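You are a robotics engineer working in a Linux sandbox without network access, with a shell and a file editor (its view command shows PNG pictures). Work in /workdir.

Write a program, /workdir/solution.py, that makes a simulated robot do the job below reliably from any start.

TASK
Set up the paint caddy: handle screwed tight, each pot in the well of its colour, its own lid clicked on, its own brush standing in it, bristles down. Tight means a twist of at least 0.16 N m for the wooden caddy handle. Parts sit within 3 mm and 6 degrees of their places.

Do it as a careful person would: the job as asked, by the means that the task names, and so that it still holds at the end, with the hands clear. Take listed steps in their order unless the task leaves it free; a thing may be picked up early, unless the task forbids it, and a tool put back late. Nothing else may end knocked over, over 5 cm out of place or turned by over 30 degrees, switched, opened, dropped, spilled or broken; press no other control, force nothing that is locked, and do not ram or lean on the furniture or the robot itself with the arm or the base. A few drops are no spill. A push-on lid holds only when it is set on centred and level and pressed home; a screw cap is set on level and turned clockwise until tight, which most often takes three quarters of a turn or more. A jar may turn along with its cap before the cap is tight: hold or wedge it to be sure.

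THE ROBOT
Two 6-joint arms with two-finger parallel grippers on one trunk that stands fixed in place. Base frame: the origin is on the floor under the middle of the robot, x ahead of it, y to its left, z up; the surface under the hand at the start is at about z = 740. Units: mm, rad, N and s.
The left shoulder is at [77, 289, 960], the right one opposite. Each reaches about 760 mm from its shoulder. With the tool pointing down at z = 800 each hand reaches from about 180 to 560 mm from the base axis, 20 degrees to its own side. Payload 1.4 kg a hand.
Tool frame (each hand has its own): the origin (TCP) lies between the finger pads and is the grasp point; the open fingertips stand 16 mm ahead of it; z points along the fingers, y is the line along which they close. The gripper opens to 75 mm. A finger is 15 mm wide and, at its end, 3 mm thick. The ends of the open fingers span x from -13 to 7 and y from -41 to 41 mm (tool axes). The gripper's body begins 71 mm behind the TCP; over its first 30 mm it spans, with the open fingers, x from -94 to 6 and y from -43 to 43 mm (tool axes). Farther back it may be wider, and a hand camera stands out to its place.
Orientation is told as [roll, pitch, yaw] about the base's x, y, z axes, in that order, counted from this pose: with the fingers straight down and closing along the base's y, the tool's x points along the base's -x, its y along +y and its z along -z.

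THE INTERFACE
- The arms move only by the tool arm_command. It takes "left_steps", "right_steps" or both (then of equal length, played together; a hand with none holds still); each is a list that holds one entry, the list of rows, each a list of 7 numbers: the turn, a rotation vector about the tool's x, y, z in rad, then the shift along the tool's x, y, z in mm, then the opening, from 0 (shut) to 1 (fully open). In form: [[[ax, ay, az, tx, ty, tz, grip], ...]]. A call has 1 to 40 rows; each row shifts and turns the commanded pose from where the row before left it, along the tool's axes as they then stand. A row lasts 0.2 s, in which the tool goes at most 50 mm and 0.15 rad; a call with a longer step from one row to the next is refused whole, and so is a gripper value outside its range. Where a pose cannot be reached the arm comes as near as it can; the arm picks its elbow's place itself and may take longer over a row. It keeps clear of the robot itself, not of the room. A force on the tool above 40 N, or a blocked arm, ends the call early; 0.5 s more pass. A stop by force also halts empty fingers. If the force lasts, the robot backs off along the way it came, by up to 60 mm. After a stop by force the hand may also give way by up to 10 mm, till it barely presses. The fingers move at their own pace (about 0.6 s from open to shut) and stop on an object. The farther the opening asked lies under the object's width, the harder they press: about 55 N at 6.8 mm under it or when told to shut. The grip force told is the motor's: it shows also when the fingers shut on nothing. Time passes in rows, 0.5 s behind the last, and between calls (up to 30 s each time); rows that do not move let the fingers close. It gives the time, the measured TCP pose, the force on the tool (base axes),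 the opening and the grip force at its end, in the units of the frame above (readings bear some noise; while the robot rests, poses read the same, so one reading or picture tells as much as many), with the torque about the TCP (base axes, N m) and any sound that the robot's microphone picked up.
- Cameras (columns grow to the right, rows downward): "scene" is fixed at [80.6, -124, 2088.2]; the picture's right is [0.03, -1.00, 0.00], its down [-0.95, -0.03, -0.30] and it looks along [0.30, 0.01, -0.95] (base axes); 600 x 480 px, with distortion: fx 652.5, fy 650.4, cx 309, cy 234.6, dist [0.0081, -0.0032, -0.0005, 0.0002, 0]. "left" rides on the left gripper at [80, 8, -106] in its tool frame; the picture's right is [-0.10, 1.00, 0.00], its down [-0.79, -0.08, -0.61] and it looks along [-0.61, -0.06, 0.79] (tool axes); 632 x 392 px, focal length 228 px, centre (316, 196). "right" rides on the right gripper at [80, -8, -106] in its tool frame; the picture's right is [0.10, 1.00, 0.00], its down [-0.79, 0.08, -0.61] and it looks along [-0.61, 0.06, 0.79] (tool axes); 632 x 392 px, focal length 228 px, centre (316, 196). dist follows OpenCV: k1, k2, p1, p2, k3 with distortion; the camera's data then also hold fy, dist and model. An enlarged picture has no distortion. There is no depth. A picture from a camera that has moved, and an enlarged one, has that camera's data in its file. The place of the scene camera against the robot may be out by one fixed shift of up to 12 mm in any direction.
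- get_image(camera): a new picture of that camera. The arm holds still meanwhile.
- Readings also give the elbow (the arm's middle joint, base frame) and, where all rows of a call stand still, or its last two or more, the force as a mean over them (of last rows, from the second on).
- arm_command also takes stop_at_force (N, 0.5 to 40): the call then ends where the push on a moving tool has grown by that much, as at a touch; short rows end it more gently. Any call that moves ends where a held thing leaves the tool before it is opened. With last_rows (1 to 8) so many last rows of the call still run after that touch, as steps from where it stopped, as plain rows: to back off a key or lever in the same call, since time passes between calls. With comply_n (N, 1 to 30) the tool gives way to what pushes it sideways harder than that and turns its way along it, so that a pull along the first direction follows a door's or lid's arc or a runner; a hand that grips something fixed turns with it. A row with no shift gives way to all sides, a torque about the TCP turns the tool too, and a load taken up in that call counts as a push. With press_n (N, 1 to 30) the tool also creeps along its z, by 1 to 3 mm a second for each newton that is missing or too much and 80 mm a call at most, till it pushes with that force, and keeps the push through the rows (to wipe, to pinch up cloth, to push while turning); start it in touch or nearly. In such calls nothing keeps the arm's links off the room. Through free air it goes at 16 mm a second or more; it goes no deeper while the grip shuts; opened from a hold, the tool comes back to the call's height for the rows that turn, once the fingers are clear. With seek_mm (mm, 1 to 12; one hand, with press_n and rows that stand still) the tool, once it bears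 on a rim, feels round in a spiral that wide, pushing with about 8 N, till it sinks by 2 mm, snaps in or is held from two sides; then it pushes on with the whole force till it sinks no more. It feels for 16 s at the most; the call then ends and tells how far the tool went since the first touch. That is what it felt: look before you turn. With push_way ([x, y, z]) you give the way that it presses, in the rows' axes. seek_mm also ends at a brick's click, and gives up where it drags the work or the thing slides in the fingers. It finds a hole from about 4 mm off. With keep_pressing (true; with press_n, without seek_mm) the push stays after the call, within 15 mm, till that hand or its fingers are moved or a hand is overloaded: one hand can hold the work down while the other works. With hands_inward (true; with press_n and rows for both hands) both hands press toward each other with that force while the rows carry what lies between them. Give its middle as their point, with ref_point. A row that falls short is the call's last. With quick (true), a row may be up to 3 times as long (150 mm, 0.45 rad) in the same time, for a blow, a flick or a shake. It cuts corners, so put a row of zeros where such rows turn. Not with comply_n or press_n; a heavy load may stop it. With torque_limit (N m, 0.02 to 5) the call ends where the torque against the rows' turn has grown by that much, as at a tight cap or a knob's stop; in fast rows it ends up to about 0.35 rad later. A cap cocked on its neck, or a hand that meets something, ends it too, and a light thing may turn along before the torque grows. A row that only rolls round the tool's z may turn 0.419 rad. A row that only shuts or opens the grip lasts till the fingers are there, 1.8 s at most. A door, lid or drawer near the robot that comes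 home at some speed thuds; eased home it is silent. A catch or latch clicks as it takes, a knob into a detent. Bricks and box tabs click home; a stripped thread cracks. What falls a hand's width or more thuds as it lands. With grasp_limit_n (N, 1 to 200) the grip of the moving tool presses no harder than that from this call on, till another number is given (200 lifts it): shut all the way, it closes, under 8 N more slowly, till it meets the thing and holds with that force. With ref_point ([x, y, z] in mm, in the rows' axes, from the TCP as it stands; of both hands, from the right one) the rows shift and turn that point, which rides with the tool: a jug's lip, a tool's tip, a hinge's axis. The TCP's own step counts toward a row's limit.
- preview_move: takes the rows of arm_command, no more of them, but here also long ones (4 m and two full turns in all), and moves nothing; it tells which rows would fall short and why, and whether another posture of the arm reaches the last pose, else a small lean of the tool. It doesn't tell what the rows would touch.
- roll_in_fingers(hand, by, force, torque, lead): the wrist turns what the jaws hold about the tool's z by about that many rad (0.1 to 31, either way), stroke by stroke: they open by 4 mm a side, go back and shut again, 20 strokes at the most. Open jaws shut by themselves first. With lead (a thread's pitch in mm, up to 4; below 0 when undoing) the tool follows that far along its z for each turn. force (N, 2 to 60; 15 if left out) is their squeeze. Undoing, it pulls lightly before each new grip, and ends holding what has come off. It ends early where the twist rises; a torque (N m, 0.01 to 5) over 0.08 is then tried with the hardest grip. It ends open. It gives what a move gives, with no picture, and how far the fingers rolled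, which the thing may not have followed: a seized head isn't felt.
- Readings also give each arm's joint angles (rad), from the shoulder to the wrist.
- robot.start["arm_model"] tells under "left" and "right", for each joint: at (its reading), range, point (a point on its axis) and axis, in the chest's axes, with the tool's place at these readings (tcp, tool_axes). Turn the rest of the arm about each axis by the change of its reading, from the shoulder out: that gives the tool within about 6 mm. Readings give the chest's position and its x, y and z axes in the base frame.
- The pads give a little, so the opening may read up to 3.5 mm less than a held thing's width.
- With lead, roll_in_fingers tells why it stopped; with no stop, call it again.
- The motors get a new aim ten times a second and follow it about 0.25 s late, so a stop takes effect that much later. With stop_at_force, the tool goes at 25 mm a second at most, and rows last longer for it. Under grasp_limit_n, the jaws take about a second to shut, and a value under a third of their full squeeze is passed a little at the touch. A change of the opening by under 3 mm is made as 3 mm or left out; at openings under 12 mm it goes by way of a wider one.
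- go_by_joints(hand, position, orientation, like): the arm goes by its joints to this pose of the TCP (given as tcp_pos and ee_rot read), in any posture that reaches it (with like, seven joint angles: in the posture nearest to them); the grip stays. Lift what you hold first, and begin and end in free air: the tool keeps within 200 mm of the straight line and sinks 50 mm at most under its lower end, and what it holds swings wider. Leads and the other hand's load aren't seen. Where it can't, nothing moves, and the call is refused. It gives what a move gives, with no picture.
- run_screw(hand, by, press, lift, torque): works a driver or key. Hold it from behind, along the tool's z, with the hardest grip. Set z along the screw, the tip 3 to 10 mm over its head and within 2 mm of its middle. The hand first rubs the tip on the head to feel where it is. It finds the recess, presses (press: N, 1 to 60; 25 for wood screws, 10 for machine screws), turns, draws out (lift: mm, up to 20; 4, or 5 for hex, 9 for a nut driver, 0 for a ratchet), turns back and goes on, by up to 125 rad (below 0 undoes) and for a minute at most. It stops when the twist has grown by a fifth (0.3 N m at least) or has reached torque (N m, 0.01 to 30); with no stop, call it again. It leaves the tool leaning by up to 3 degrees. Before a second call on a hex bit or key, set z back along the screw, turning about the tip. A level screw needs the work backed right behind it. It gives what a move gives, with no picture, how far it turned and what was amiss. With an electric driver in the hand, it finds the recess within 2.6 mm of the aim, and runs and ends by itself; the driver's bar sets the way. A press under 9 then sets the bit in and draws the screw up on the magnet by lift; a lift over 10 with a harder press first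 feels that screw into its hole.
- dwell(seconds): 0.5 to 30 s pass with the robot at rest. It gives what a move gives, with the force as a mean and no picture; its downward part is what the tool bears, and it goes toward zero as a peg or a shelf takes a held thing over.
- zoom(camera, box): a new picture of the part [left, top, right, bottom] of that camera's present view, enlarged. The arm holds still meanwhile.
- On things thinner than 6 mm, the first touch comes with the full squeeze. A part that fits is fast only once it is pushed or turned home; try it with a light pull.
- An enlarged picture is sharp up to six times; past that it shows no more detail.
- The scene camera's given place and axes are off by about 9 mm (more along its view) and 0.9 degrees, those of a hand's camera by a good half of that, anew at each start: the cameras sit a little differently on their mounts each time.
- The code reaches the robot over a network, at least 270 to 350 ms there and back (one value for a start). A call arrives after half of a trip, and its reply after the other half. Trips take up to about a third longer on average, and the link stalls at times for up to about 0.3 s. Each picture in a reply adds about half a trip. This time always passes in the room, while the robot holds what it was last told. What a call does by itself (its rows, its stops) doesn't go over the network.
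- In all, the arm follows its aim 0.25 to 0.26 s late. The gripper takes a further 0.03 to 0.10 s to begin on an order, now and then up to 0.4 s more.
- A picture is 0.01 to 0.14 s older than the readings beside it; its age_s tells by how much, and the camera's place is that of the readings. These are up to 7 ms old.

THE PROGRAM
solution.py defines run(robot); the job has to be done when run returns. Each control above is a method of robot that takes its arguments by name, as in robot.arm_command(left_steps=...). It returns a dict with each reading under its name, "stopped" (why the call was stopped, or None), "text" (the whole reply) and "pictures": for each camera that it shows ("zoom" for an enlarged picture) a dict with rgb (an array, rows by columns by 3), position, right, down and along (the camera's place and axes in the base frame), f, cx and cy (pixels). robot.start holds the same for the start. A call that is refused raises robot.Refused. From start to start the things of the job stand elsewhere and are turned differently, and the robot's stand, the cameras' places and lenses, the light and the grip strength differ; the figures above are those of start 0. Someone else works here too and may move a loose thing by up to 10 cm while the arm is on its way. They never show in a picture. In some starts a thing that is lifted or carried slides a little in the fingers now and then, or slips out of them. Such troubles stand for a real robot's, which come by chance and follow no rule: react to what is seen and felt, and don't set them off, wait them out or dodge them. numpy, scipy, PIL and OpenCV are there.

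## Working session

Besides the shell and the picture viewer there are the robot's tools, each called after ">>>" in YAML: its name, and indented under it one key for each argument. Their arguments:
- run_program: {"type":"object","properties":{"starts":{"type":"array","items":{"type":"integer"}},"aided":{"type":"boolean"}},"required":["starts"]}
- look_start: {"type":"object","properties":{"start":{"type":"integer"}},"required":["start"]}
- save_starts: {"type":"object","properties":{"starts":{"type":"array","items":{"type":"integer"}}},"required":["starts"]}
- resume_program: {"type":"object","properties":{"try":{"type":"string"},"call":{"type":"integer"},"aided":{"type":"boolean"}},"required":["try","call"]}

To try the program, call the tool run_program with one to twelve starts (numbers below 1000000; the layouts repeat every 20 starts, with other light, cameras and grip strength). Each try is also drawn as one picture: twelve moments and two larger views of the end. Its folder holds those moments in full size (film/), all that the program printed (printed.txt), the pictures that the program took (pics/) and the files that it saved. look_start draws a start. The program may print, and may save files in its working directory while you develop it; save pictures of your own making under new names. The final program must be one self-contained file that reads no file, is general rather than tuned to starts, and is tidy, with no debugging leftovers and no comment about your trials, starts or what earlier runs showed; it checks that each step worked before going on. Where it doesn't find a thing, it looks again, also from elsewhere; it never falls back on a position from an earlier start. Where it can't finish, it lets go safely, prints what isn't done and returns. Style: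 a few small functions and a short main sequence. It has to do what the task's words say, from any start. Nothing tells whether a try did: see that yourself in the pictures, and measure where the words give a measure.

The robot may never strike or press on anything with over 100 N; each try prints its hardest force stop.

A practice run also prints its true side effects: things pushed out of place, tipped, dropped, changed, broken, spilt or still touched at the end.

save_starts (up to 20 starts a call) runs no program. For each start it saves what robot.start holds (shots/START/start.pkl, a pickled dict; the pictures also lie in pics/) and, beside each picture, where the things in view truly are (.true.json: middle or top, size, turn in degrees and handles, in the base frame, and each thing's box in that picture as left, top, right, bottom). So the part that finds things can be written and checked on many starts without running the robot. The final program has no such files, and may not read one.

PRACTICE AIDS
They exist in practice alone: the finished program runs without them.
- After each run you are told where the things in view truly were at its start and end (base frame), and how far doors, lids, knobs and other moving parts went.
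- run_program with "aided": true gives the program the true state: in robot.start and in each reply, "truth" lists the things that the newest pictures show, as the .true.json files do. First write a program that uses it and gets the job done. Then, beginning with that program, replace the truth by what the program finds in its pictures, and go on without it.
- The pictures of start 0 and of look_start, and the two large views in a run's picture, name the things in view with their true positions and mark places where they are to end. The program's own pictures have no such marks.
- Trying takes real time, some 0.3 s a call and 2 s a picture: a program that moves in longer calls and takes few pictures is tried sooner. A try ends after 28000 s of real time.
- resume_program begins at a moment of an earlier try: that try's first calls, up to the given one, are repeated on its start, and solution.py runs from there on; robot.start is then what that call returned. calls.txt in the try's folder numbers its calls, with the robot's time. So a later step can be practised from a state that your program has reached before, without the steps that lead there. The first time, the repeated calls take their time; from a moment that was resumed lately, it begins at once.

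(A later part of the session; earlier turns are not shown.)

```bash
cd /workdir; cat /tmp/x.py; grep -n -E "perched|found|=====|Setback|round" runs/039_start90/log.txt | cut -c1-220 | head -120
```

```text
STATE='/workdir/runs/038_start90/w428.pkl'
def drop(world,part,where,z,tilt=(0,0,0)):
    m=None
    takes=choices(world,part,part.pose,'taking')
    goal=pose(rot(tilt)@part.pose[:3,:3],apply(world.caddy.pose,[*where,z]))
    m=best_move(part,takes,choices(world,part,goal,'leaving',takes),None)
    if not m: _print('cannot',part.name);return
    if part in world.seated: world.seated.remove(part)
    take(world,m);travel(world,m.arm,m.leave);m.arm.load=None;m.arm.grip(75);part.pose=None
    m.arm.line(shifted(m.arm.tool,UP*60))
def experiment(world):
    drop(world,world.pots[3],(125,20),45)
    drop(world,world.lids[1],(-100,-10),70)
    drop(world,world.lids[2],(20,-45),30)
    drop(world,world.brushes[3],(-20,-70),30,(0,.5,0))
    work(world)
    _print([p.name for p in world.parts if p not in world.seated])
26:#103   found brush block [ 502.2 -240.6  788. ] 1.0 ([495.0, -240.0, 764.0], -98.0, 0) standing
27:#103   found red brush [ 504.5 -217.7  822.2] 1.0 ([498.0, -217.0, 822.0], -98.0, 0) standing
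28:#103   found yellow brush [ 498.9 -263.7  822.2] 1.0 ([491.0, -263.0, 822.0], -98.0, 0) standing
29:#103   found green brush [ 492.7 -309.6  822.2] 1.0 ([485.0, -308.0, 822.0], -98.0, 0) standing
32:#103   round red lid 1.47
33:#103   found red lid [604. -32. 751.] 1.0 ([596.0, -32.0, 751.0], 135.0, 0) standing
35:#103   round green lid -2.06
36:#103   found green lid [349.7  72.9 751. ] -1.0 ([343.0, 73.0, 751.0], -16.0, 180) standing
37:#103   round blue lid 0.81
38:#103   found blue lid [603.1 297.3 751. ] 1.0 ([597.0, 297.0, 751.0], -67.0, 0) standing
42:#103   found blue brush [368.3 178.4 747.3] 0.0 ([362.0, 178.0, 747.0], 10.0, 89) fallen
45:#103 perched blue pot 1414 [475.4 -36.7 799.6] [(229, 0.45), (280, 0.51), (509, 0.97), (182, 0.36), (230, 0.45), (461, 0.94)]
46:#103 perched blue pot 63 [727.7   2.6 797. ] [(229, 0.45), (280, 0.51), (509, 0.97), (182, 0.36), (230, 0.45), (461, 0.94), (111, 0.18), (184, 0.32), (73, 0.13), (49, 0.08), (148, 0.26), (95, 0.17)]
47:#103 perched blue pot 51 [443.6 -32.2 780.4] [(229, 0.45), (280, 0.51), (509, 0.97), (182, 0.36), (230, 0.45), (461, 0.94), (111, 0.18), (184, 0.32), (73, 0.13), (49, 0.08), (148, 0.26), (95, 0.17), (240, 0.36), (105,
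48:#103 perched blue pot 34 [ 730.1 -153.4  800.5] [(229, 0.45), (280, 0.51), (509, 0.97), (182, 0.36), (230, 0.45), (461, 0.94), (111, 0.18), (184, 0.32), (73, 0.13), (49, 0.08), (148, 0.26), (95, 0.17), (240, 0.36), (1
49:#103   round blue pot -1.68
50:#103   found blue pot [481.5 -37.6 789.7] 0.52 ([475.0, -37.0, 791.0], -107.0, 59) perched
51:#103 perched yellow lid 1791 [446.3 202.3 824.4] [(378, 0.96), (281, 0.75), (296, 0.85), (381, 0.97), (304, 0.82), (268, 0.77)]
52:#103 perched yellow lid 92 [732.9  76.  802.4] [(378, 0.96), (281, 0.75), (296, 0.85), (381, 0.97), (304, 0.82), (268, 0.77), (172, 0.37), (129, 0.28), (102, 0.24), (206, 0.45), (67, 0.17), (89, 0.22)]
53:#103 perched yellow lid 90 [730.1 -74.4 801. ] [(378, 0.96), (281, 0.75), (296, 0.85), (381, 0.97), (304, 0.82), (268, 0.77), (172, 0.37), (129, 0.28), (102, 0.24), (206, 0.45), (67, 0.17), (89, 0.22), (76, 0.19), (13
54:#103 perched yellow lid 79 [425.3 168.3 782.5] [(378, 0.96), (281, 0.75), (296, 0.85), (381, 0.97), (304, 0.82), (268, 0.77), (172, 0.37), (129, 0.28), (102, 0.24), (206, 0.45), (67, 0.17), (89, 0.22), (76, 0.19), (13
55:#103   round yellow lid 1.0
56:#103   found yellow lid [449.  207.8 821.4] 1.0 ([443.0, 207.0, 821.0], 48.0, 0) perched
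57:#103 ===== blue pot right tilt 59.0 stop [370. -20. 740.] 
68:#121   round blue pot 0.27
69:#121 ===== blue pot right tilt 15.0 stop None 
85:#145 ===== red lid left tilt 45.0 stop None 
172:#223 Setback: the red lid does not go in
181:#279   found brush block [ 502.4 -240.   788. ] 1.0 ([495.0, -240.0, 764.0], -98.0, 0) standing
182:#279   found red brush [ 505.5 -217.6  822.2] 1.0 ([498.0, -217.0, 822.0], -98.0, 0) standing
183:#279   found yellow brush [ 498.9 -263.2  822.2] 1.0 ([491.0, -263.0, 822.0], -98.0, 0) standing
184:#279   found green brush [ 492.5 -309.4  822.2] 1.0 ([485.0, -308.0, 822.0], -98.0, 0) standing
188:#279   round green lid -1.85
189:#279   found green lid [349.9  72.7 751. ] -1.0 ([343.0, 73.0, 751.0], -16.0, 180) standing
190:#279   round blue lid 0.83
191:#279   found blue lid [603.4 297.3 751. ] 1.0 ([597.0, 297.0, 751.0], -67.0, 0) standing
195:#279   found blue brush [367.9 178.4 747.3] -0.01 ([362.0, 178.0, 747.0], 10.0, 89) fallen
196:#279   round red lid 1.2
197:#279   found red lid [330.2 325.5 767.8] -0.11 ([325.0, 325.0, 767.0], 20.0, 97) fallen
199:#279 perched yellow lid 1945 [447.4 205.4 825.6] [(336, 0.97), (277, 0.73), (324, 0.85), (338, 0.97), (317, 0.83), (312, 0.81)]
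200:#279 perched yellow lid 101 [423.2 168.3 787.6] [(336, 0.97), (277, 0.73), (324, 0.85), (338, 0.97), (317, 0.83), (312, 0.81), (67, 0.74), (117, 0.6), (104, 0.57), (89, 0.36), (120, 0.52), (94, 0.61)]
201:#279 perched yellow lid 81 [733.   76.1 801.7] [(336, 0.97), (277, 0.73), (324, 0.85), (338, 0.97), (317, 0.83), (312, 0.81), (67, 0.74), (117, 0.6), (104, 0.57), (89, 0.36), (120, 0.52), (94, 0.61), (112, 0.26), (23
202:#279 perched yellow lid 73 [728.3 -74.1 801.7] [(336, 0.97), (277, 0.73), (324, 0.85), (338, 0.97), (317, 0.83), (312, 0.81), (67, 0.74), (117, 0.6), (104, 0.57), (89, 0.36), (120, 0.52), (94, 0.61), (112, 0.26), (23
203:#279   round yellow lid 0.79
204:#279   found yellow lid [450.  214.5 822.2] 1.0 ([444.0, 214.0, 821.0], 46.0, 0) perched
205:#279 ===== red lid left tilt 28.0 stop [370.   -9.  767.8] 
214:#299 ===== red lid right tilt 52.0 stop [370.   -9.  767.8] 
223:#319 ===== red lid right tilt 53.0 stop [370. -20. 740.] 
232:#338   round red lid 0.05
233:#338 ===== red lid left tilt 15.0 stop None 
251:#361 Setback: the red lid is not seen in the fingers
261:#417   found brush block [ 501.8 -240.1  788. ] 1.0 ([495.0, -240.0, 764.0], -98.0, 0) standing
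262:#417   found red brush [ 504.5 -218.2  822.2] 1.0 ([498.0, -217.0, 822.0], -98.0, 0) standing
263:#417   found yellow brush [ 498.  -263.6  822.2] 1.0 ([491.0, -263.0, 822.0], -98.0, 0) standing
264:#417   found green brush [ 492.3 -309.5  822.2] 1.0 ([485.0, -308.0, 822.0], -98.0, 0) standing
266:#417   round red lid 0.69
267:#417   found red lid [366.3 378.4 751. ] 1.0 ([360.0, 377.0, 751.0], -94.0, 0) standing
269:#417   round green lid -2.13
270:#417   found green lid [349.7  73.  751. ] -1.0 ([343.0, 73.0, 751.0], -16.0, 180) standing
271:#417   round blue lid 0.84
272:#417   found blue lid [604.9 296.9 751. ] 1.0 ([597.0, 297.0, 751.0], -67.0, 0) standing
275:#417   found blue brush [368.4 178.7 747.3] -0.01 ([362.0, 178.0, 747.0], 10.0, 89) fallen
277:#417 perched yellow lid 1722 [457.5 208.8 820.4] [(377, 1.0), (308, 0.86), (300, 0.88), (371, 1.0), (274, 0.79), (298, 0.87)]
278:#417 perched yellow lid 90 [730.3 -75.3 800.6] [(377, 1.0), (308, 0.86), (300, 0.88), (371, 1.0), (274, 0.79), (298, 0.87), (103, 0.25), (159, 0.35), (90, 0.25), (115, 0.27), (144, 0.38), (144, 0.39)]
279:#417 perched yellow lid 87 [732.6  75.5 803.1] [(377, 1.0), (308, 0.86), (300, 0.88), (371, 1.0), (274, 0.79), (298, 0.87), (103, 0.25), (159, 0.35), (90, 0.25), (115, 0.27), (144, 0.38), (144, 0.39), (94, 0.24), (13
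280:#417 perched yellow lid 72 [424.8 168.3 782.3] [(377, 1.0), (308, 0.86), (300, 0.88), (371, 1.0), (274, 0.79), (298, 0.87), (103, 0.25), (159, 0.35), (90, 0.25), (115, 0.27), (144, 0.38), (144, 0.39), (94, 0.24), (13
281:#417   round yellow lid -1.07
282:#417   found yellow lid [457.1 216.8 819.9] 1.0 ([451.0, 216.0, 821.0], 40.0, 0) perched
283:#417 ===== red lid left tilt 15.0 stop None 
375:#494 Setback: the red lid does not go in
378:#497 Setback: a part slipped from the fingers
384:#545   found brush block [ 502.3 -240.5  788. ] 1.0 ([495.0, -240.0, 764.0], -98.0, 0) standing
385:#545   found red brush [ 503.7 -217.   822.2] 1.0 ([498.0, -217.0, 822.0], -98.0, 0) standing
386:#545   found yellow brush [ 498.6 -263.7  822.2] 1.0 ([491.0, -263.0, 822.0], -98.0, 0) standing
387:#545   found green brush [ 492.5 -309.5  822.2] 1.0 ([485.0, -308.0, 822.0], -98.0, 0) standing
389:#545   round red lid 0.87
390:#545   found red lid [384.  361.2 751. ] 1.0 ([378.0, 360.0, 751.0], -123.0, 0) standing
392:#545   round green lid -2.15
393:#545   found green lid [349.5  73.  751. ] -1.0 ([343.0, 73.0, 751.0], -16.0, 180) standing
394:#545   round blue lid 0.63
395:#545   found blue lid [603.7 296.8 751. ] 1.0 ([597.0, 297.0, 751.0], -67.0, 0) standing
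398:#545   found blue brush [368.5 178.4 747.3] 0.0 ([362.0, 178.0, 747.0], 10.0, 89) fallen
400:#545 perched yellow lid 2071 [469.6 205.4 817.3] [(347, 1.0), (264, 0.83), (278, 0.84), (346, 1.0), (276, 0.85), (282, 0.86)]
401:#545 perched yellow lid 93 [425.  167.7 785.3] [(347, 1.0), (264, 0.83), (278, 0.84), (346, 1.0), (276, 0.85), (282, 0.86), (84, 0.33), (120, 0.56), (100, 0.49), (192, 0.48), (106, 0.55), (100, 0.6)]
402:#545 perched yellow lid 86 [732.6  75.5 803.1] [(347, 1.0), (264, 0.83), (278, 0.84), (346, 1.0), (276, 0.85), (282, 0.86), (84, 0.33), (120, 0.56), (100, 0.49), (192, 0.48), (106, 0.55), (100, 0.6), (156, 0.33), (25
403:#545 perched yellow lid 75 [729.  -74.3 800.3] [(347, 1.0), (264, 0.83), (278, 0.84), (346, 1.0), (276, 0.85), (282, 0.86), (84, 0.33), (120, 0.56), (100, 0.49), (192, 0.48), (106, 0.55), (100, 0.6), (156, 0.33), (25
404:#545   round yellow lid 0.88
405:#545   found yellow lid [466.4 214.2 821.2] 1.0 ([460.0, 214.0, 821.0], 47.0, 0) perched
406:#545 ===== red lid left tilt 0.0 stop None 
495:#622 Setback: the red lid does not go in
504:#678   found brush block [ 502.5 -240.3  788. ] 1.0 ([495.0, -240.0, 764.0], -98.0, 0) standing
505:#678   found red brush [ 505.5 -217.4  822.2] 1.0 ([498.0, -217.0, 822.0], -98.0, 0) standing
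506:#678   found yellow brush [ 499.1 -263.6  822.2] 1.0 ([491.0, -263.0, 822.0], -98.0, 0) standing
507:#678   found green brush [ 492.4 -309.6  822.2] 1.0 ([485.0, -308.0, 822.0], -98.0, 0) standing
509:#678   round red lid 0.7
510:#678   found red lid [384.3 360.3 751. ] 1.0 ([378.0, 360.0, 751.0], -123.0, 0) standing
512:#678   round green lid -1.46
513:#678   found green lid [349.8  72.7 751. ] -1.0 ([343.0, 73.0, 751.0], -16.0, 180) standing
514:#678   round blue lid 0.9
515:#678   found blue lid [603.8 297.4 751. ] 1.0 ([597.0, 297.0, 751.0], -67.0, 0) standing
518:#678   found blue brush [368.1 178.3 747.3] 0.02 ([362.0, 178.0, 747.0], 10.0, 89) fallen
520:#678 perched yellow lid 2055 [475.9 208.1 818.4] [(242, 0.53), (266, 0.77), (271, 0.8), (369, 0.98), (203, 0.58), (270, 0.8)]
521:#678 perched yellow lid 101 [729.7 -74.8 800.4] [(242, 0.53), (266, 0.77), (271, 0.8), (369, 0.98), (203, 0.58), (270, 0.8), (136, 0.33), (151, 0.33), (75, 0.18), (125, 0.3), (143, 0.3), (68, 0.17)]
522:#678 perched yellow lid 80 [426.5 167.4 784.1] [(242, 0.53), (266, 0.77), (271, 0.8), (369, 0.98), (203, 0.58), (270, 0.8), (136, 0.33), (151, 0.33), (75, 0.18), (125, 0.3), (143, 0.3), (68, 0.17), (76, 0.33), (128, 
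523:#678 perched yellow lid 79 [731.7  75.7 802. ] [(242, 0.53), (266, 0.77), (271, 0.8), (369, 0.98), (203, 0.58), (270, 0.8), (136, 0.33), (151, 0.33), (75, 0.18), (125, 0.3), (143, 0.3), (68, 0.17), (76, 0.33), (128, 
524:#678   round yellow lid -0.87
525:#678   found yellow lid [476.1 214.2 818.4] 1.0 ([469.0, 214.0, 821.0], 52.0, 0) perched
526:#678 ===== red lid left tilt 15.0 stop None 
618:#755 Setback: the red lid does not go in
628:#812   found brush block [ 502.4 -240.4  788. ] 1.0 ([495.0, -240.0, 764.0], -98.0, 0) standing
630:#812   found red brush [ 504.  -217.3  822.2] 1.0 ([498.0, -217.0, 822.0], -98.0, 0) standing
631:#812   found yellow brush [ 499.1 -263.5  822.2] 1.0 ([491.0, -263.0, 822.0], -98.0, 0) standing
632:#812   found green brush [ 492.7 -309.6  822.2] 1.0 ([485.0, -308.0, 822.0], -98.0, 0) standing
634:#812   round red lid 0.98
635:#812   found red lid [470.3 378.7 751. ] 1.0 ([464.0, 378.0, 751.0], -147.0, 0) standing
637:#812   round green lid -2.0
638:#812   found green lid [349.7  73.1 751. ] -1.0 ([343.0, 73.0, 751.0], -16.0, 180) standing
639:#812   round blue lid 0.83
640:#812   found blue lid [603.  297.4 751. ] 1.0 ([597.0, 297.0, 751.0], -67.0, 0) standing
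643:#812   found blue brush [368.1 178.2 747.3] 0.01 ([362.0, 178.0, 747.0], 10.0, 89) fallen
```

```bash
cd /workdir; grep -n -E "^#(13[5-9][0-9]|14[0-9][0-9]|15[0-3][0-9]) " runs/039_start90/log.txt | cut -c1-220 | sed -n 1,110p
```

```text
1100:#1352 see yellow lid 64 1.0 [-2.1  0.2  0.5] [349.9 -58.8 751.5] ([345.0, -57.0, 751.0], 81.0, 0)
1101:#1352   round yellow lid 0.07
1102:#1352 ===== yellow lid left tilt 0.0 stop None 
1103:#1356 see yellow lid 78 1.0 [2.5 3.4 0.2] [352.3 -55.4 751.2] ([345.0, -57.0, 751.0], 81.0, 0)
1104:#1358 see yellow lid 78 1.0 [-0.7 -1.4  1.4] [351.6 -56.7 752.6] ([345.0, -57.0, 751.0], 81.0, 0)
1105:#1360 at [0.4 0.1 1.5] [-0.1 -0.2  0.7]
1106:#1361 width 54.4
1107:#1363 held yellow lid 57 1.0 [ 1.4  0.9 -0.1] [-0.6 -0.1] [353.1 -54.8 788.4] 0.8 ([347.0, -56.0, 788.0], 81.0, 0)
1108:#1366 held yellow lid 53 0.96 [ 1.3  0.8 -0.1] [-1.   0.3] [476.  166.8 838.5] 0.7 ([470.0, 167.0, 838.0], 169.0, 1)
1109:#1366 caddy 164 0.92 [ 0.8 -0.6  1.7] [474.3 103.1 772.3] -85.6 ([468.0, 104.0, 764.0], -86.0, 0)
1110:#1366 pot 24 1.0 [ 0.6 -0.2 -0. ]
1111:#1367    stray [ 0.3 -0.4  0. ] [0. 0. 0.]
1112:#1369 held yellow lid 50 0.91 [ 1.3  0.8 -0.2] [-1.1  0.4] [477.1 164.6 826.8] 0.7 ([471.0, 164.0, 826.0], 169.0, 1)
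1113:#1369 caddy 158 0.93 [-1.1  0.2 -0.2] [474.4 104.3 772.2] -85.6 ([468.0, 104.0, 764.0], -86.0, 0)
1114:#1369 pot 12 1.0 [ 0.5 -0.5 -0. ]
1115:#1370 down 4 [0.  0.2 4.7] [-0.3 -0.1  0.8]
1116:#1371 press [0.8 0.6 2.9] [ 2.  -1.   1.9]
1117:#1373 click 10 [-0.2  1.   1.3] [ 1.3 -0.3  7.2] 
1118:#1374 click 16 [ 0.1  1.2 -1.7] [-1.8  0.4 15.4] 
1119:#1375 click 20 [-1.   0.8 -2.3] [ 0.7  0.5 17.9] 
1120:#1376    ! heard: snap
1121:#1376 click 24 [ 0.2 -0.1 -3.6] [-1.7 -0.2 24.1] heard: snap
1122:#1381 caddy 159 0.86 [ 0.4 -1.1  0.4] [473.3 103.8 772.5] -85.6 ([468.0, 104.0, 764.0], -86.0, 0)
1123:#1381 CHECK yellow lid 73 0.94 [-0.5  0.7  0.3] [-0.1  0.1] ([470.0, 166.0, 811.0], 169.0, 0)
1124:#1381 ===== green lid left tilt 38.0 stop [322.2   7.8 767.8] 
1125:#1385 see green lid 64 1.0 [-0.4 -0.6 -0.3] [349.3  73.4 751.3] ([343.0, 73.0, 751.0], -16.0, 180)
1126:#1387 see green lid 64 1.0 [ 0.3 -0.4 -0.1] [349.6  73.8 751.4] ([343.0, 73.0, 751.0], -16.0, 180)
1127:#1389 at [-0.8  0.7  0. ] [-0.2  0.5  0.3]
1128:#1390 width 54.4
1129:#1392 held green lid 45 1.0 [ 1.1  0.9 -0.7] [-0.   0.2] [350.   73.8 789.7] 179.9 ([343.0, 73.0, 789.0], -16.0, 180)
1130:#1394 held green lid 45 1.0 [ 1.1  0.9 -0.6] [-0.   0.2] [329.4   2.6 806.2] 90.9 ([322.0, 2.0, 807.0], 45.0, 91)
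1131:#1397 set [-0.3  0.7 -0.6] [-2.1  3.   5.5]
1132:#1401 see green lid 77 0.99 [-0.1  3.   3.5] [330.1  -3.6 766.1] ([323.0, -4.0, 767.0], 46.0, 97)
1133:#1401 ===== green lid right tilt 25.0 stop [322.2   7.8 767.8] 
1134:#1405 see green lid 76 0.95 [-1.2  0.7 -1.4] [328.5  -3.  767. ] ([323.0, -4.0, 767.0], 46.0, 97)
1135:#1407 see green lid 75 0.94 [ 0.2 -0.  -1.2] [327.7  -2.1 767.2] ([323.0, -4.0, 767.0], 46.0, 97)
1136:#1409 at [-0.3 -0.2  1.1] [-0.1  0.   0.7]
1137:#1410 width 54.4
1138:#1412 held green lid 45 0.96 [ 1.7  0.1 -0.1] [0.  0.2] [327.8  -3.4 805.5] 96.9 ([324.0, -5.0, 805.0], 46.0, 97)
1139:#1414 held green lid 45 0.96 [ 1.6  0.  -0. ] [0.1 0.2] [329.4  -1.5 805.8] 89.7 ([325.0, -3.0, 806.0], 45.0, 90)
1140:#1417 set [-0.8 -1.1 -0. ] [-0.4  0.   4.2]
1141:#1421 see green lid 66 0.93 [ 0.6 -2.2  3.2] [333.   -1.4 767. ] ([328.0, -3.0, 767.0], 44.0, 97)
1142:#1421 ===== green lid right tilt 25.0 stop [322.2   7.8 767.8] 
1143:#1424 see green lid 76 0.95 [-0.9 -0.   0.5] [333.3  -1.7 767. ] ([328.0, -3.0, 767.0], 44.0, 97)
1144:#1426 see green lid 74 0.92 [ 0.   0.7 -0.7] [332.3  -1.7 767. ] ([328.0, -3.0, 767.0], 44.0, 97)
1145:#1428 at [0.1 0.4 1.1] [-0.1  0.3  0.5]
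1146:#1429 width 54.4
1147:#1431 held green lid 43 0.93 [3.3 0.6 0.4] [0.8 0.2] [332.6  -3.8 806.9] 97.1 ([328.0, -6.0, 807.0], 45.0, 97)
1148:#1433 held green lid 43 0.93 [3.3 0.6 0.4] [0.8 0.2] [329.2  -2.5 808.6] 90.0 ([324.0, -4.0, 809.0], 46.0, 90)
1149:#1436 set [-0.7 -0.1  0. ] [-1.  -1.1  2.9]
1150:#1440 see green lid 67 0.96 [ 0.7 -2.7  3.9] [333.7  -0.2 767.1] ([329.0, -2.0, 767.0], 45.0, 97)
1151:#1440 ===== green lid right tilt 29.0 stop [322.2   7.8 767.8] 
1152:#1442 see green lid 74 0.92 [-0.8 -0.5  0.7] [334.4  -0.3 767.1] ([329.0, -2.0, 767.0], 45.0, 97)
1153:#1444 see green lid 74 0.92 [ 0.2  0.4 -1.3] [333.2   0.3 767.4] ([329.0, -2.0, 767.0], 45.0, 97)
1154:#1446 at [-1.7 -0.2  0.1] [0.1 0.2 0.6]
1155:#1447 width 54.4
1156:#1449 held green lid 43 0.93 [2.6 0.7 0.3] [ 0.3 -0. ] [334.6  -2.1 807.7] 97.0 ([329.0, -3.0, 808.0], 45.0, 97)
1157:#1451 held green lid 44 0.96 [2.6 0.9 0.3] [0.4 0. ] [329.8  -2.7 807. ] 89.8 ([325.0, -4.0, 807.0], 45.0, 90)
1158:#1454 set [-0.2  1.3  1. ] [ 0.6 -0.7  2.9]
1159:#1458 see green lid 63 0.94 [0.5 0.5 4. ] [332.   -1.6 766.9] ([327.0, -3.0, 767.0], 45.0, 97)
1160:#1458 ===== green lid right tilt 25.0 stop [322.2   7.8 767.8] 
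1161:#1461 see green lid 76 0.95 [-1.1 -0.4  0.2] [332.3  -1.4 766.7] ([327.0, -3.0, 767.0], 45.0, 97)
1162:#1463 see green lid 74 0.92 [ 0.4 -0.1 -0.2] [332.3  -1.2 767.1] ([327.0, -3.0, 767.0], 45.0, 97)
1163:#1465 at [-0.6  0.5  1.3] [ 0.2 -0.4  0.3]
1164:#1466 width 54.4
1165:#1468 held green lid 46 0.98 [ 1.7  0.1 -1. ] [0.  0.1] [332.4  -1.9 805.3] 97.0 ([327.0, -3.0, 805.0], 45.0, 97)
1166:#1470 held green lid 45 0.96 [ 1.8  0.2 -1. ] [0.  0.2] [329.4  -1.3 806.3] 89.9 ([325.0, -3.0, 806.0], 45.0, 90)
1167:#1473 set [0.9 0.5 1.1] [1.  0.9 0.5]
1168:#1477 see green lid 64 0.93 [ 0.4 -2.   3.7] [334.8  -0.4 766.9] ([330.0, -2.0, 767.0], 44.0, 97)
1169:#1477 ===== green lid right tilt 28.0 stop [322.2   7.8 767.8] 
1170:#1479 see green lid 75 0.94 [-0.9 -0.4  0. ] [335.   -0.1 767. ] ([330.0, -2.0, 767.0], 44.0, 97)
1171:#1481 see green lid 74 0.92 [ 0.5  0.4 -0.4] [334.5  -0.1 767.5] ([330.0, -2.0, 767.0], 44.0, 97)
1172:#1483 at [-1.4 -0.2  0.7] [-0.3 -0.4  0.7]
1173:#1484 width 54.4
1174:#1486 held green lid 43 0.91 [ 1.4  0.2 -0.7] [0.  0.3] [336.   -3.  804.8] 96.6 ([331.0, -4.0, 805.0], 44.0, 97)
1175:#1488 held green lid 44 0.94 [ 1.3  0.3 -0.7] [0.1 0.4] [329.2  -1.4 805.8] 89.7 ([325.0, -3.0, 806.0], 45.0, 90)
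1176:#1491 set [ 0.5 -0.4  0.8] [0.5 0.8 1. ]
1177:#1495 see green lid 64 0.93 [0.7 1.1 3.4] [332.2  -3.4 767.1] ([327.0, -5.0, 767.0], 45.0, 97)
1178:#1495 ===== green lid right tilt 25.0 stop [322.2   7.8 767.8] 
1179:#1498 see green lid 75 0.94 [-1.  -0.3  0.7] [332.8  -3.7 766.8] ([327.0, -5.0, 767.0], 45.0, 97)
1180:#1500 see green lid 74 0.92 [ 0.2  0.3 -0.7] [332.1  -3.4 767.1] ([327.0, -5.0, 767.0], 45.0, 97)
1181:#1502 at [-1.1  0.6  1.4] [0.1 0.  0.7]
1182:#1503 width 54.4
1183:#1505 held green lid 43 0.93 [2.1 0.3 0.6] [0.1 0.7] [334.3  -5.7 805.9] 96.6 ([329.0, -7.0, 806.0], 45.0, 97)
1184:#1507 held green lid 43 0.93 [2.2 0.2 0.6] [0.1 0.7] [330.3  -2.9 806.1] 89.6 ([326.0, -5.0, 806.0], 45.0, 90)
1185:#1510 set [-0.5 -0.2  0.5] [ 0.  -0.1  2.5]
1186:#1514 see green lid 65 0.93 [ 0.7 -1.6  3.6] [333.2  -1.4 767.2] ([328.0, -3.0, 767.0], 45.0, 97)
1187:#1514 ===== green lid right tilt 28.0 stop [322.2   7.8 767.8] 
1188:#1516 see green lid 74 0.92 [-0.9 -0.6  0.5] [333.8  -1.3 766.9] ([328.0, -3.0, 767.0], 45.0, 97)
1189:#1518 see green lid 75 0.94 [ 0.4 -0.1 -0.5] [333.5  -0.9 767.2] ([328.0, -3.0, 767.0], 45.0, 97)
1190:#1520 at [0.3 1.3 1.9] [-1.  -0.7  0.5]
1191:#1521 width 54.4
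1192:#1523 held green lid 45 0.94 [ 1.2  0.1 -0.7] [-1.   0.5] [333.1  -1.6 805.4] 96.4 ([328.0, -3.0, 805.0], 44.0, 97)
1193:#1525 held green lid 46 0.96 [ 1.1  0.1 -0.7] [-1.   0.5] [329.4  -2.1 805.6] 89.2 ([325.0, -3.0, 806.0], 44.0, 89)
1194:#1528 set [0.8 0.8 0.6] [-1.2 -0.2  2.3]
1195:#1532 see green lid 64 0.94 [0.5 0.7 3.9] [333.2  -2.2 766.9] ([328.0, -4.0, 767.0], 45.0, 97)
1196:#1532 ===== green lid right tilt 29.0 stop [322.2   7.8 767.8] 
1197:#1535 see green lid 75 0.96 [-0.8 -0.2  0.3] [333.5  -2.3 767. ] ([328.0, -4.0, 767.0], 45.0, 97)
1198:#1537 see green lid 74 0.92 [ 0.4  0.4 -0.3] [333.1  -2.3 767.4] ([328.0, -4.0, 767.0], 45.0, 97)
1199:#1539 at [-2.6  0.2  0.6] [ 0.2 -0.2  0.8]
```

```bash
cd /workdir; grep -n -E "^#(19[0-9][0-9]|20[0-9][0-9]|21[0-9][0-9]) " runs/039_start90/log.txt | grep -E "=====|found green lid|Setback|round|see " | cut -c1-220 | sed -n 1,90p
```

```text
1371:#1913   round blue lid 0.78
1376:#1913   round green lid -0.58
1377:#1913   found green lid [333.6  -2.7 767.8] -0.13 ([328.0, -4.0, 767.0], 44.0, 97) fallen
1378:#1913 ===== green lid right tilt 35.0 stop [322.2   7.8 767.8] 
1379:#1915 see green lid 74 0.92 [-1.1  0.4  1.5] [334.3  -4.  766.5] ([328.0, -4.0, 767.0], 44.0, 97)
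1380:#1917 see green lid 76 0.95 [-0.1 -0.  -1.7] [333.1  -2.7 766.7] ([328.0, -4.0, 767.0], 44.0, 97)
1388:#1931 see green lid 64 0.94 [0.6 1.5 4.2] [333.2  -2.7 767. ] ([328.0, -4.0, 767.0], 46.0, 97)
1389:#1931 ===== green lid right tilt 34.0 stop [322.2   7.8 767.8] 
1390:#1933 see green lid 80 1.0 [-1.3  0.1  1. ] [333.7  -3.4 766.3] ([328.0, -4.0, 767.0], 46.0, 97)
1391:#1935 see green lid 76 0.95 [ 0.4  0.1 -0.1] [333.6  -3.5 766.7] ([328.0, -4.0, 767.0], 46.0, 97)
1397:#1950 see green lid 63 0.93 [ 0.3 -1.1  3.7] [332.1  -1.2 766.9] ([327.0, -3.0, 767.0], 45.0, 97)
1398:#1950 ===== green lid right tilt 34.0 stop [322.2   7.8 767.8] 
1399:#1952 see green lid 75 1.0 [-1.3 -0.3  0.9] [332.7  -1.4 766.3] ([327.0, -3.0, 767.0], 45.0, 97)
1400:#1954 see green lid 76 0.95 [-0.   0.1 -0.6] [332.2  -1.2 766.6] ([327.0, -3.0, 767.0], 45.0, 97)
1406:#1968 see green lid 62 0.94 [0.8 1.2 3.3] [330.8  -3.6 767.3] ([326.0, -5.0, 767.0], 45.0, 97)
1407:#1968 ===== green lid right tilt 34.0 stop [322.2   7.8 767.8] 
1408:#1971 see green lid 80 1.0 [-1.1 -0.6  0.9] [331.7  -3.7 766.5] ([326.0, -5.0, 767.0], 45.0, 97)
1409:#1973 see green lid 76 0.95 [-0.1  0.6  0.3] [331.5  -4.3 766.4] ([326.0, -5.0, 767.0], 45.0, 97)
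1415:#1987 see green lid 66 0.96 [0.4 0.7 2.8] [330.4  -3.1 767. ] ([325.0, -5.0, 767.0], 45.0, 97)
1416:#1987 ===== green lid right tilt 34.0 stop [322.2   7.8 767.8] 
1417:#1989 see green lid 78 0.98 [-1.1  0.   1.3] [331.2  -3.9 766.4] ([325.0, -5.0, 767.0], 45.0, 97)
1418:#1991 see green lid 73 0.91 [-0.   0.   0.2] [331.3  -4.  766.3] ([325.0, -5.0, 767.0], 45.0, 97)
1424:#2005 see green lid 62 0.94 [0.2 0.9 4.2] [333.2  -2.8 766.7] ([328.0, -4.0, 767.0], 46.0, 97)
1425:#2005 ===== green lid right tilt 34.0 stop [322.2   7.8 767.8] 
1426:#2008 see green lid 79 0.99 [-1.1 -0.3  0.8] [333.9  -3.1 766.5] ([328.0, -4.0, 767.0], 46.0, 97)
1427:#2010 see green lid 76 0.95 [-0.1  0.4 -0.8] [333.   -2.9 766.7] ([328.0, -4.0, 767.0], 46.0, 97)
1433:#2024 see green lid 63 0.94 [0.6 1.7 4.4] [332.2  -2.3 767. ] ([327.0, -4.0, 767.0], 46.0, 97)
1434:#2024 ===== green lid right tilt 34.0 stop [322.2   7.8 767.8] 
1435:#2026 see green lid 78 0.99 [-1.  -0.2  1.1] [333.1  -2.8 766.6] ([327.0, -4.0, 767.0], 46.0, 97)
1436:#2028 see green lid 68 0.97 [-0.1  0.3  0.1] [332.9  -3.2 766.7] ([327.0, -4.0, 767.0], 46.0, 97)
1442:#2042 see green lid 64 0.94 [0.2 0.3 3.6] [332.   -2.8 766.7] ([327.0, -4.0, 767.0], 45.0, 97)
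1443:#2042 ===== green lid right tilt 34.0 stop [322.2   7.8 767.8] 
1444:#2045 see green lid 74 1.0 [-1.6 -0.5  0.6] [332.7  -2.7 766. ] ([327.0, -4.0, 767.0], 45.0, 97)
1445:#2047 see green lid 76 0.95 [ 0.3  0.8 -0.7] [331.7  -2.8 766.6] ([327.0, -4.0, 767.0], 45.0, 97)
1451:#2061 see green lid 64 0.96 [0.4 0.8 4. ] [333.4  -3.5 766.8] ([328.0, -5.0, 767.0], 45.0, 97)
1452:#2061 ===== green lid right tilt 34.0 stop [322.2   7.8 767.8] 
1453:#2063 see green lid 74 1.0 [-1.2 -0.   1.2] [334.2  -4.3 766.4] ([328.0, -5.0, 767.0], 45.0, 97)
1454:#2065 see green lid 76 0.95 [ 0.  -0.  -0.7] [333.7  -3.8 766.7] ([328.0, -5.0, 767.0], 45.0, 97)
1458:#2069 Setback: a part slipped from the fingers
1473:#2117   round blue lid 0.86
1478:#2117   round green lid -0.61
1479:#2117   found green lid [350.4  14.2 767.8] -0.1 ([344.0, 14.0, 767.0], 51.0, 97) fallen
1480:#2117 ===== green lid left tilt 6.0 stop [322.2   7.8 767.8] 
1481:#2119 see green lid 77 0.96 [ 0.2 -0.5  0.4] [351.1  14.3 767.6] ([344.0, 14.0, 767.0], 51.0, 97)
1482:#2121 see green lid 75 0.94 [ 0.1  0.2 -0.8] [350.3  14.8 767.8] ([344.0, 14.0, 767.0], 51.0, 97)
1490:#2135 see green lid 76 0.97 [1.2 4.7 3.5] [329.2  -5.6 767.4] ([323.0, -5.0, 767.0], 49.0, 97)
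1491:#2135 ===== green lid left tilt 10.0 stop [322.2   7.8 767.8] 
1492:#2138 see green lid 79 0.99 [-0.1  0.1 -1.7] [328.   -4.4 767.9] ([323.0, -5.0, 767.0], 49.0, 97)
1493:#2140 see green lid 78 0.98 [-0.5 -0.6  0.4] [328.8  -4.2 767.4] ([323.0, -5.0, 767.0], 49.0, 97)
1499:#2154 see green lid 79 0.99 [ 1.2 -3.1  3.3] [334.4   0.4 767.4] ([329.0, 0.0, 767.0], 49.0, 97)
1500:#2154 ===== green lid left tilt 0.0 stop [322.2   7.8 767.8] 
1501:#2156 see green lid 77 0.96 [-0.3 -0.8 -0.4] [334.7   1.3 767.5] ([329.0, 0.0, 767.0], 49.0, 97)
1502:#2158 see green lid 78 0.98 [ 0.  -0.2  0.7] [335.3   0.9 767.4] ([329.0, 0.0, 767.0], 49.0, 97)
1508:#2172 see green lid 76 0.97 [1.3 2.6 3.2] [330.4  -4.1 767.6] ([324.0, -4.0, 767.0], 50.0, 97)
1509:#2172 ===== green lid left tilt 10.0 stop [322.2   7.8 767.8] 
1510:#2175 see green lid 79 0.99 [-0.5 -1.1 -1.9] [329.9  -1.8 767.6] ([324.0, -4.0, 767.0], 50.0, 97)
1511:#2177 see green lid 79 0.99 [0.4 0.7 0.6] [329.9  -2.7 767.9] ([324.0, -4.0, 767.0], 50.0, 97)
1517:#2191 see green lid 79 0.99 [ 1.2 -2.3  2.8] [332.8   0.6 767.4] ([327.0, 1.0, 767.0], 49.0, 97)
1518:#2191 ===== green lid left tilt 10.0 stop [322.2   7.8 767.8] 
1519:#2193 see green lid 78 0.98 [-0.3 -0.5 -1.5] [332.1   2.  767.7] ([327.0, 1.0, 767.0], 49.0, 97)
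1520:#2195 see green lid 79 0.99 [0.1 0.  0.5] [332.5   1.7 767.7] ([327.0, 1.0, 767.0], 49.0, 97)
```

```bash
cd /workdir; cat dev/ed.py; cat dev/ld.py; cat dev/build.sh dev/final.sh; cat dev/res.py; cat dev/aid.py | head -90; ls runs/039_start90/*.pkl | wc -l; du -sh runs; df -h /workdir | tail -1
```

```text
def sub(f,a,b):
    s=open('/workdir/src/'+f).read();assert s.count(a)==1,(f,a,s.count(a));open('/workdir/src/'+f,'w').write(s.replace(a,b))
def rep(f,start,end,new):
    s=open('/workdir/src/'+f).read();a=s.index(start);b=s.index(end,a+1) if end else len(s);open('/workdir/src/'+f,'w').write(s[:a]+new+s[b:])
exec(open('/workdir/dev/pl.py').read().split("if __name__")[0])
import traceback,signal
def load(run,n):
    w=World(make_arms(R(0)));restore(w,f'/workdir/runs/{run}/w{n:03d}.pkl');return w
#!/bin/bash
cd /workdir/src; cat p[0-9]_*.py "$@" > ../solution.py; python3 -m py_compile ../solution.py
#!/bin/bash
cd /workdir/src; cat p[0-9]_*.py | grep -v '# DEV' > ../solution.py; python3 -m py_compile ../solution.py


def run(robot):
    robot = resumed(robot)
    world = World(make_arms(robot))
    restore(world, STATE)
    for arm in world.arms:
        arm.drift = 1000
    experiment(world)

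def true_name(p):
    if p.kind in ('caddy','block'): return {'caddy':'paint caddy','block':'brush block'}[p.kind]
    return {'handle':'wooden caddy handle','pot':p.tint+' paint pot','lid':p.tint+' funnel lid','brush':p.tint+' chubby brush'}[p.kind]
def from_truth(world,tr,only=None):
    t=tr['paint caddy'];world.caddy.pose=pose(about(2,np.radians(t['yaw'])),[*t['centre'][:2],772])
    if only: return
    t=tr['brush block'];world.block.pose=pose(about(2,np.radians(t['yaw'])),[*t['centre'][:2],788])
    for p in world.parts:
        t=tr[true_name(p)]
        R=about(2,np.radians(t['yaw']))@about(1,-np.radians(t['tilt'])) if t['tilt']>45 else np.eye(3)
        p.pose=pose(R,t['centre'])@pose(p=[0,0,-p.length/2])
    world.spots=[p.pose[:3,3] for p in world.parts]+list(apply(world.caddy.pose,[[x,y,0] for x in(-150,-50,50,150) for y in(-40,40)]))+[apply(world.handle.pose,[0,0,100])]
    world.surveyed=True


import pickle, time
np.set_printoptions(precision=1,suppress=True,linewidth=200)
class Spy:
    def __init__(s,robot):
        SPY.append(s)
        s.r=robot;s.start=robot.start;s.Refused=robot.Refused;s.f=open('replies.txt','w');s.n=0;s.tr={t['name']:t for t in robot.start.get('truth',[])};s.last=robot.start
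    def __getattr__(s,k):
        def call(**kw):
            r=getattr(s.r,k)(**kw);s.n+=1;s.last=r
            s.f.write('#%d %s %s\n%s\n'%(s.n,k,{a:(len(b[0]) if 'steps' in a else b) for a,b in kw.items()},r['text']));s.f.flush()
            for t in r.get('truth') or []: s.tr[t['name']]=t
            if r['stopped']: print('   STOPPED',r['stopped'])
            for l in r['text'].split('\n'):
                if l.startswith('heard') or 'reach' in l or 'short' in l: print('   !',l[:200])
            return r
        return call
SPY=[];SHOTS=[0]
_print=print
def print(*a):
    with open('log.txt','a') as f: _print('#%d'%(SPY[0].n if SPY else 0),*a,file=f)
if 'truth' in globals(): print=_print
def shot(view,tag,fits=(),things=()):
    im=cv2.resize(np.clip(view.rgb/view.white*215,0,255).astype(np.uint8),None,fx=1.5,fy=1.5,interpolation=cv2.INTER_CUBIC)[:,:,::-1].copy()
    cv2.drawContours(im,cv2.findContours(np.uint8(cv2.resize(view.free,im.shape[1::-1])<128),1,2)[0],-1,(255,0,0),1)
    P=lambda u:tuple(np.int32((u+.5)*1.5*8-4))
    for thing,T in things:
        _,p,_,_=thing.outline(apply(inv(T),view.T[:3,3]))
        for u in view.pixels(apply(T,p)): cv2.circle(im,P(u),10,(255,0,255),-1,cv2.LINE_AA,3)
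    for f in fits:
        for v,p,u,a,w in f.seen:
            if v is view:
                for x in u: cv2.circle(im,P(x),7,(255,255,0),-1,cv2.LINE_AA,3)
    cv2.putText(im,tag,(5,22),0,.7,(0,255,255),2)
    if 'truth' in globals(): return im
    cv2.imwrite('d%03d_%s.jpg'%(SPY[0].n,tag.split(':')[0].replace(' ','_')),im)
def tru(p):
    t=SPY[0].tr.get(true_name(p))
    return t and (t['centre'],t['yaw'],t['tilt'])
VIEWS=[]
def dump(v): return dict(rgb=v.rgb,T=v.T,f=v.f,c=v.centre,white=v.white,tool=v.tool,free=v.free>0)
def ypr(T): return round(np.degrees(np.arctan2(T[1,0],T[0,0])),1)
def keep(world):
    pickle.dump(dict(poses={t.name:t.pose for t in [world.caddy,world.block,*world.parts]},spots=world.spots,seated=[p.name for p in world.seated],
        arms=[{k:getattr(a,k) for k in ('errors','mount','q','slack','held','width','opening','white','doubt','commanded','aim','way','drift','push')}|dict(load=a.load and a.load.name) for a in world.arms],surveyed=world.surveyed),open('w%03d.pkl'%SPY[0].n,'wb'))
def restore(world,d):
    if isinstance(d,str): d=pickle.load(open(d,'rb'))
    by={t.name:t for t in [world.caddy,world.block,*world.parts]}
    for k,T in d['poses'].items(): by[k].pose=T
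    world.spots=d['spots'];world.seated=[by[k] for k in d['seated']];world.surveyed=d['surveyed']
    for a,e in zip(world.arms,d['arms']):
        for k,v in e.items():
            if k=='load': a.load=v and by[v]
            elif k!='q' or 'truth' in globals(): setattr(a,k,v)

def resumed(robot):
    spy=Spy(robot);st=dict(robot.start);st['pictures']={s:spy.get_image(camera=s)['pictures'][s] for s in SIDES};spy.start=st;return spy
355
11G	runs
/dev/vda        252G   12G   70G  15% /
```

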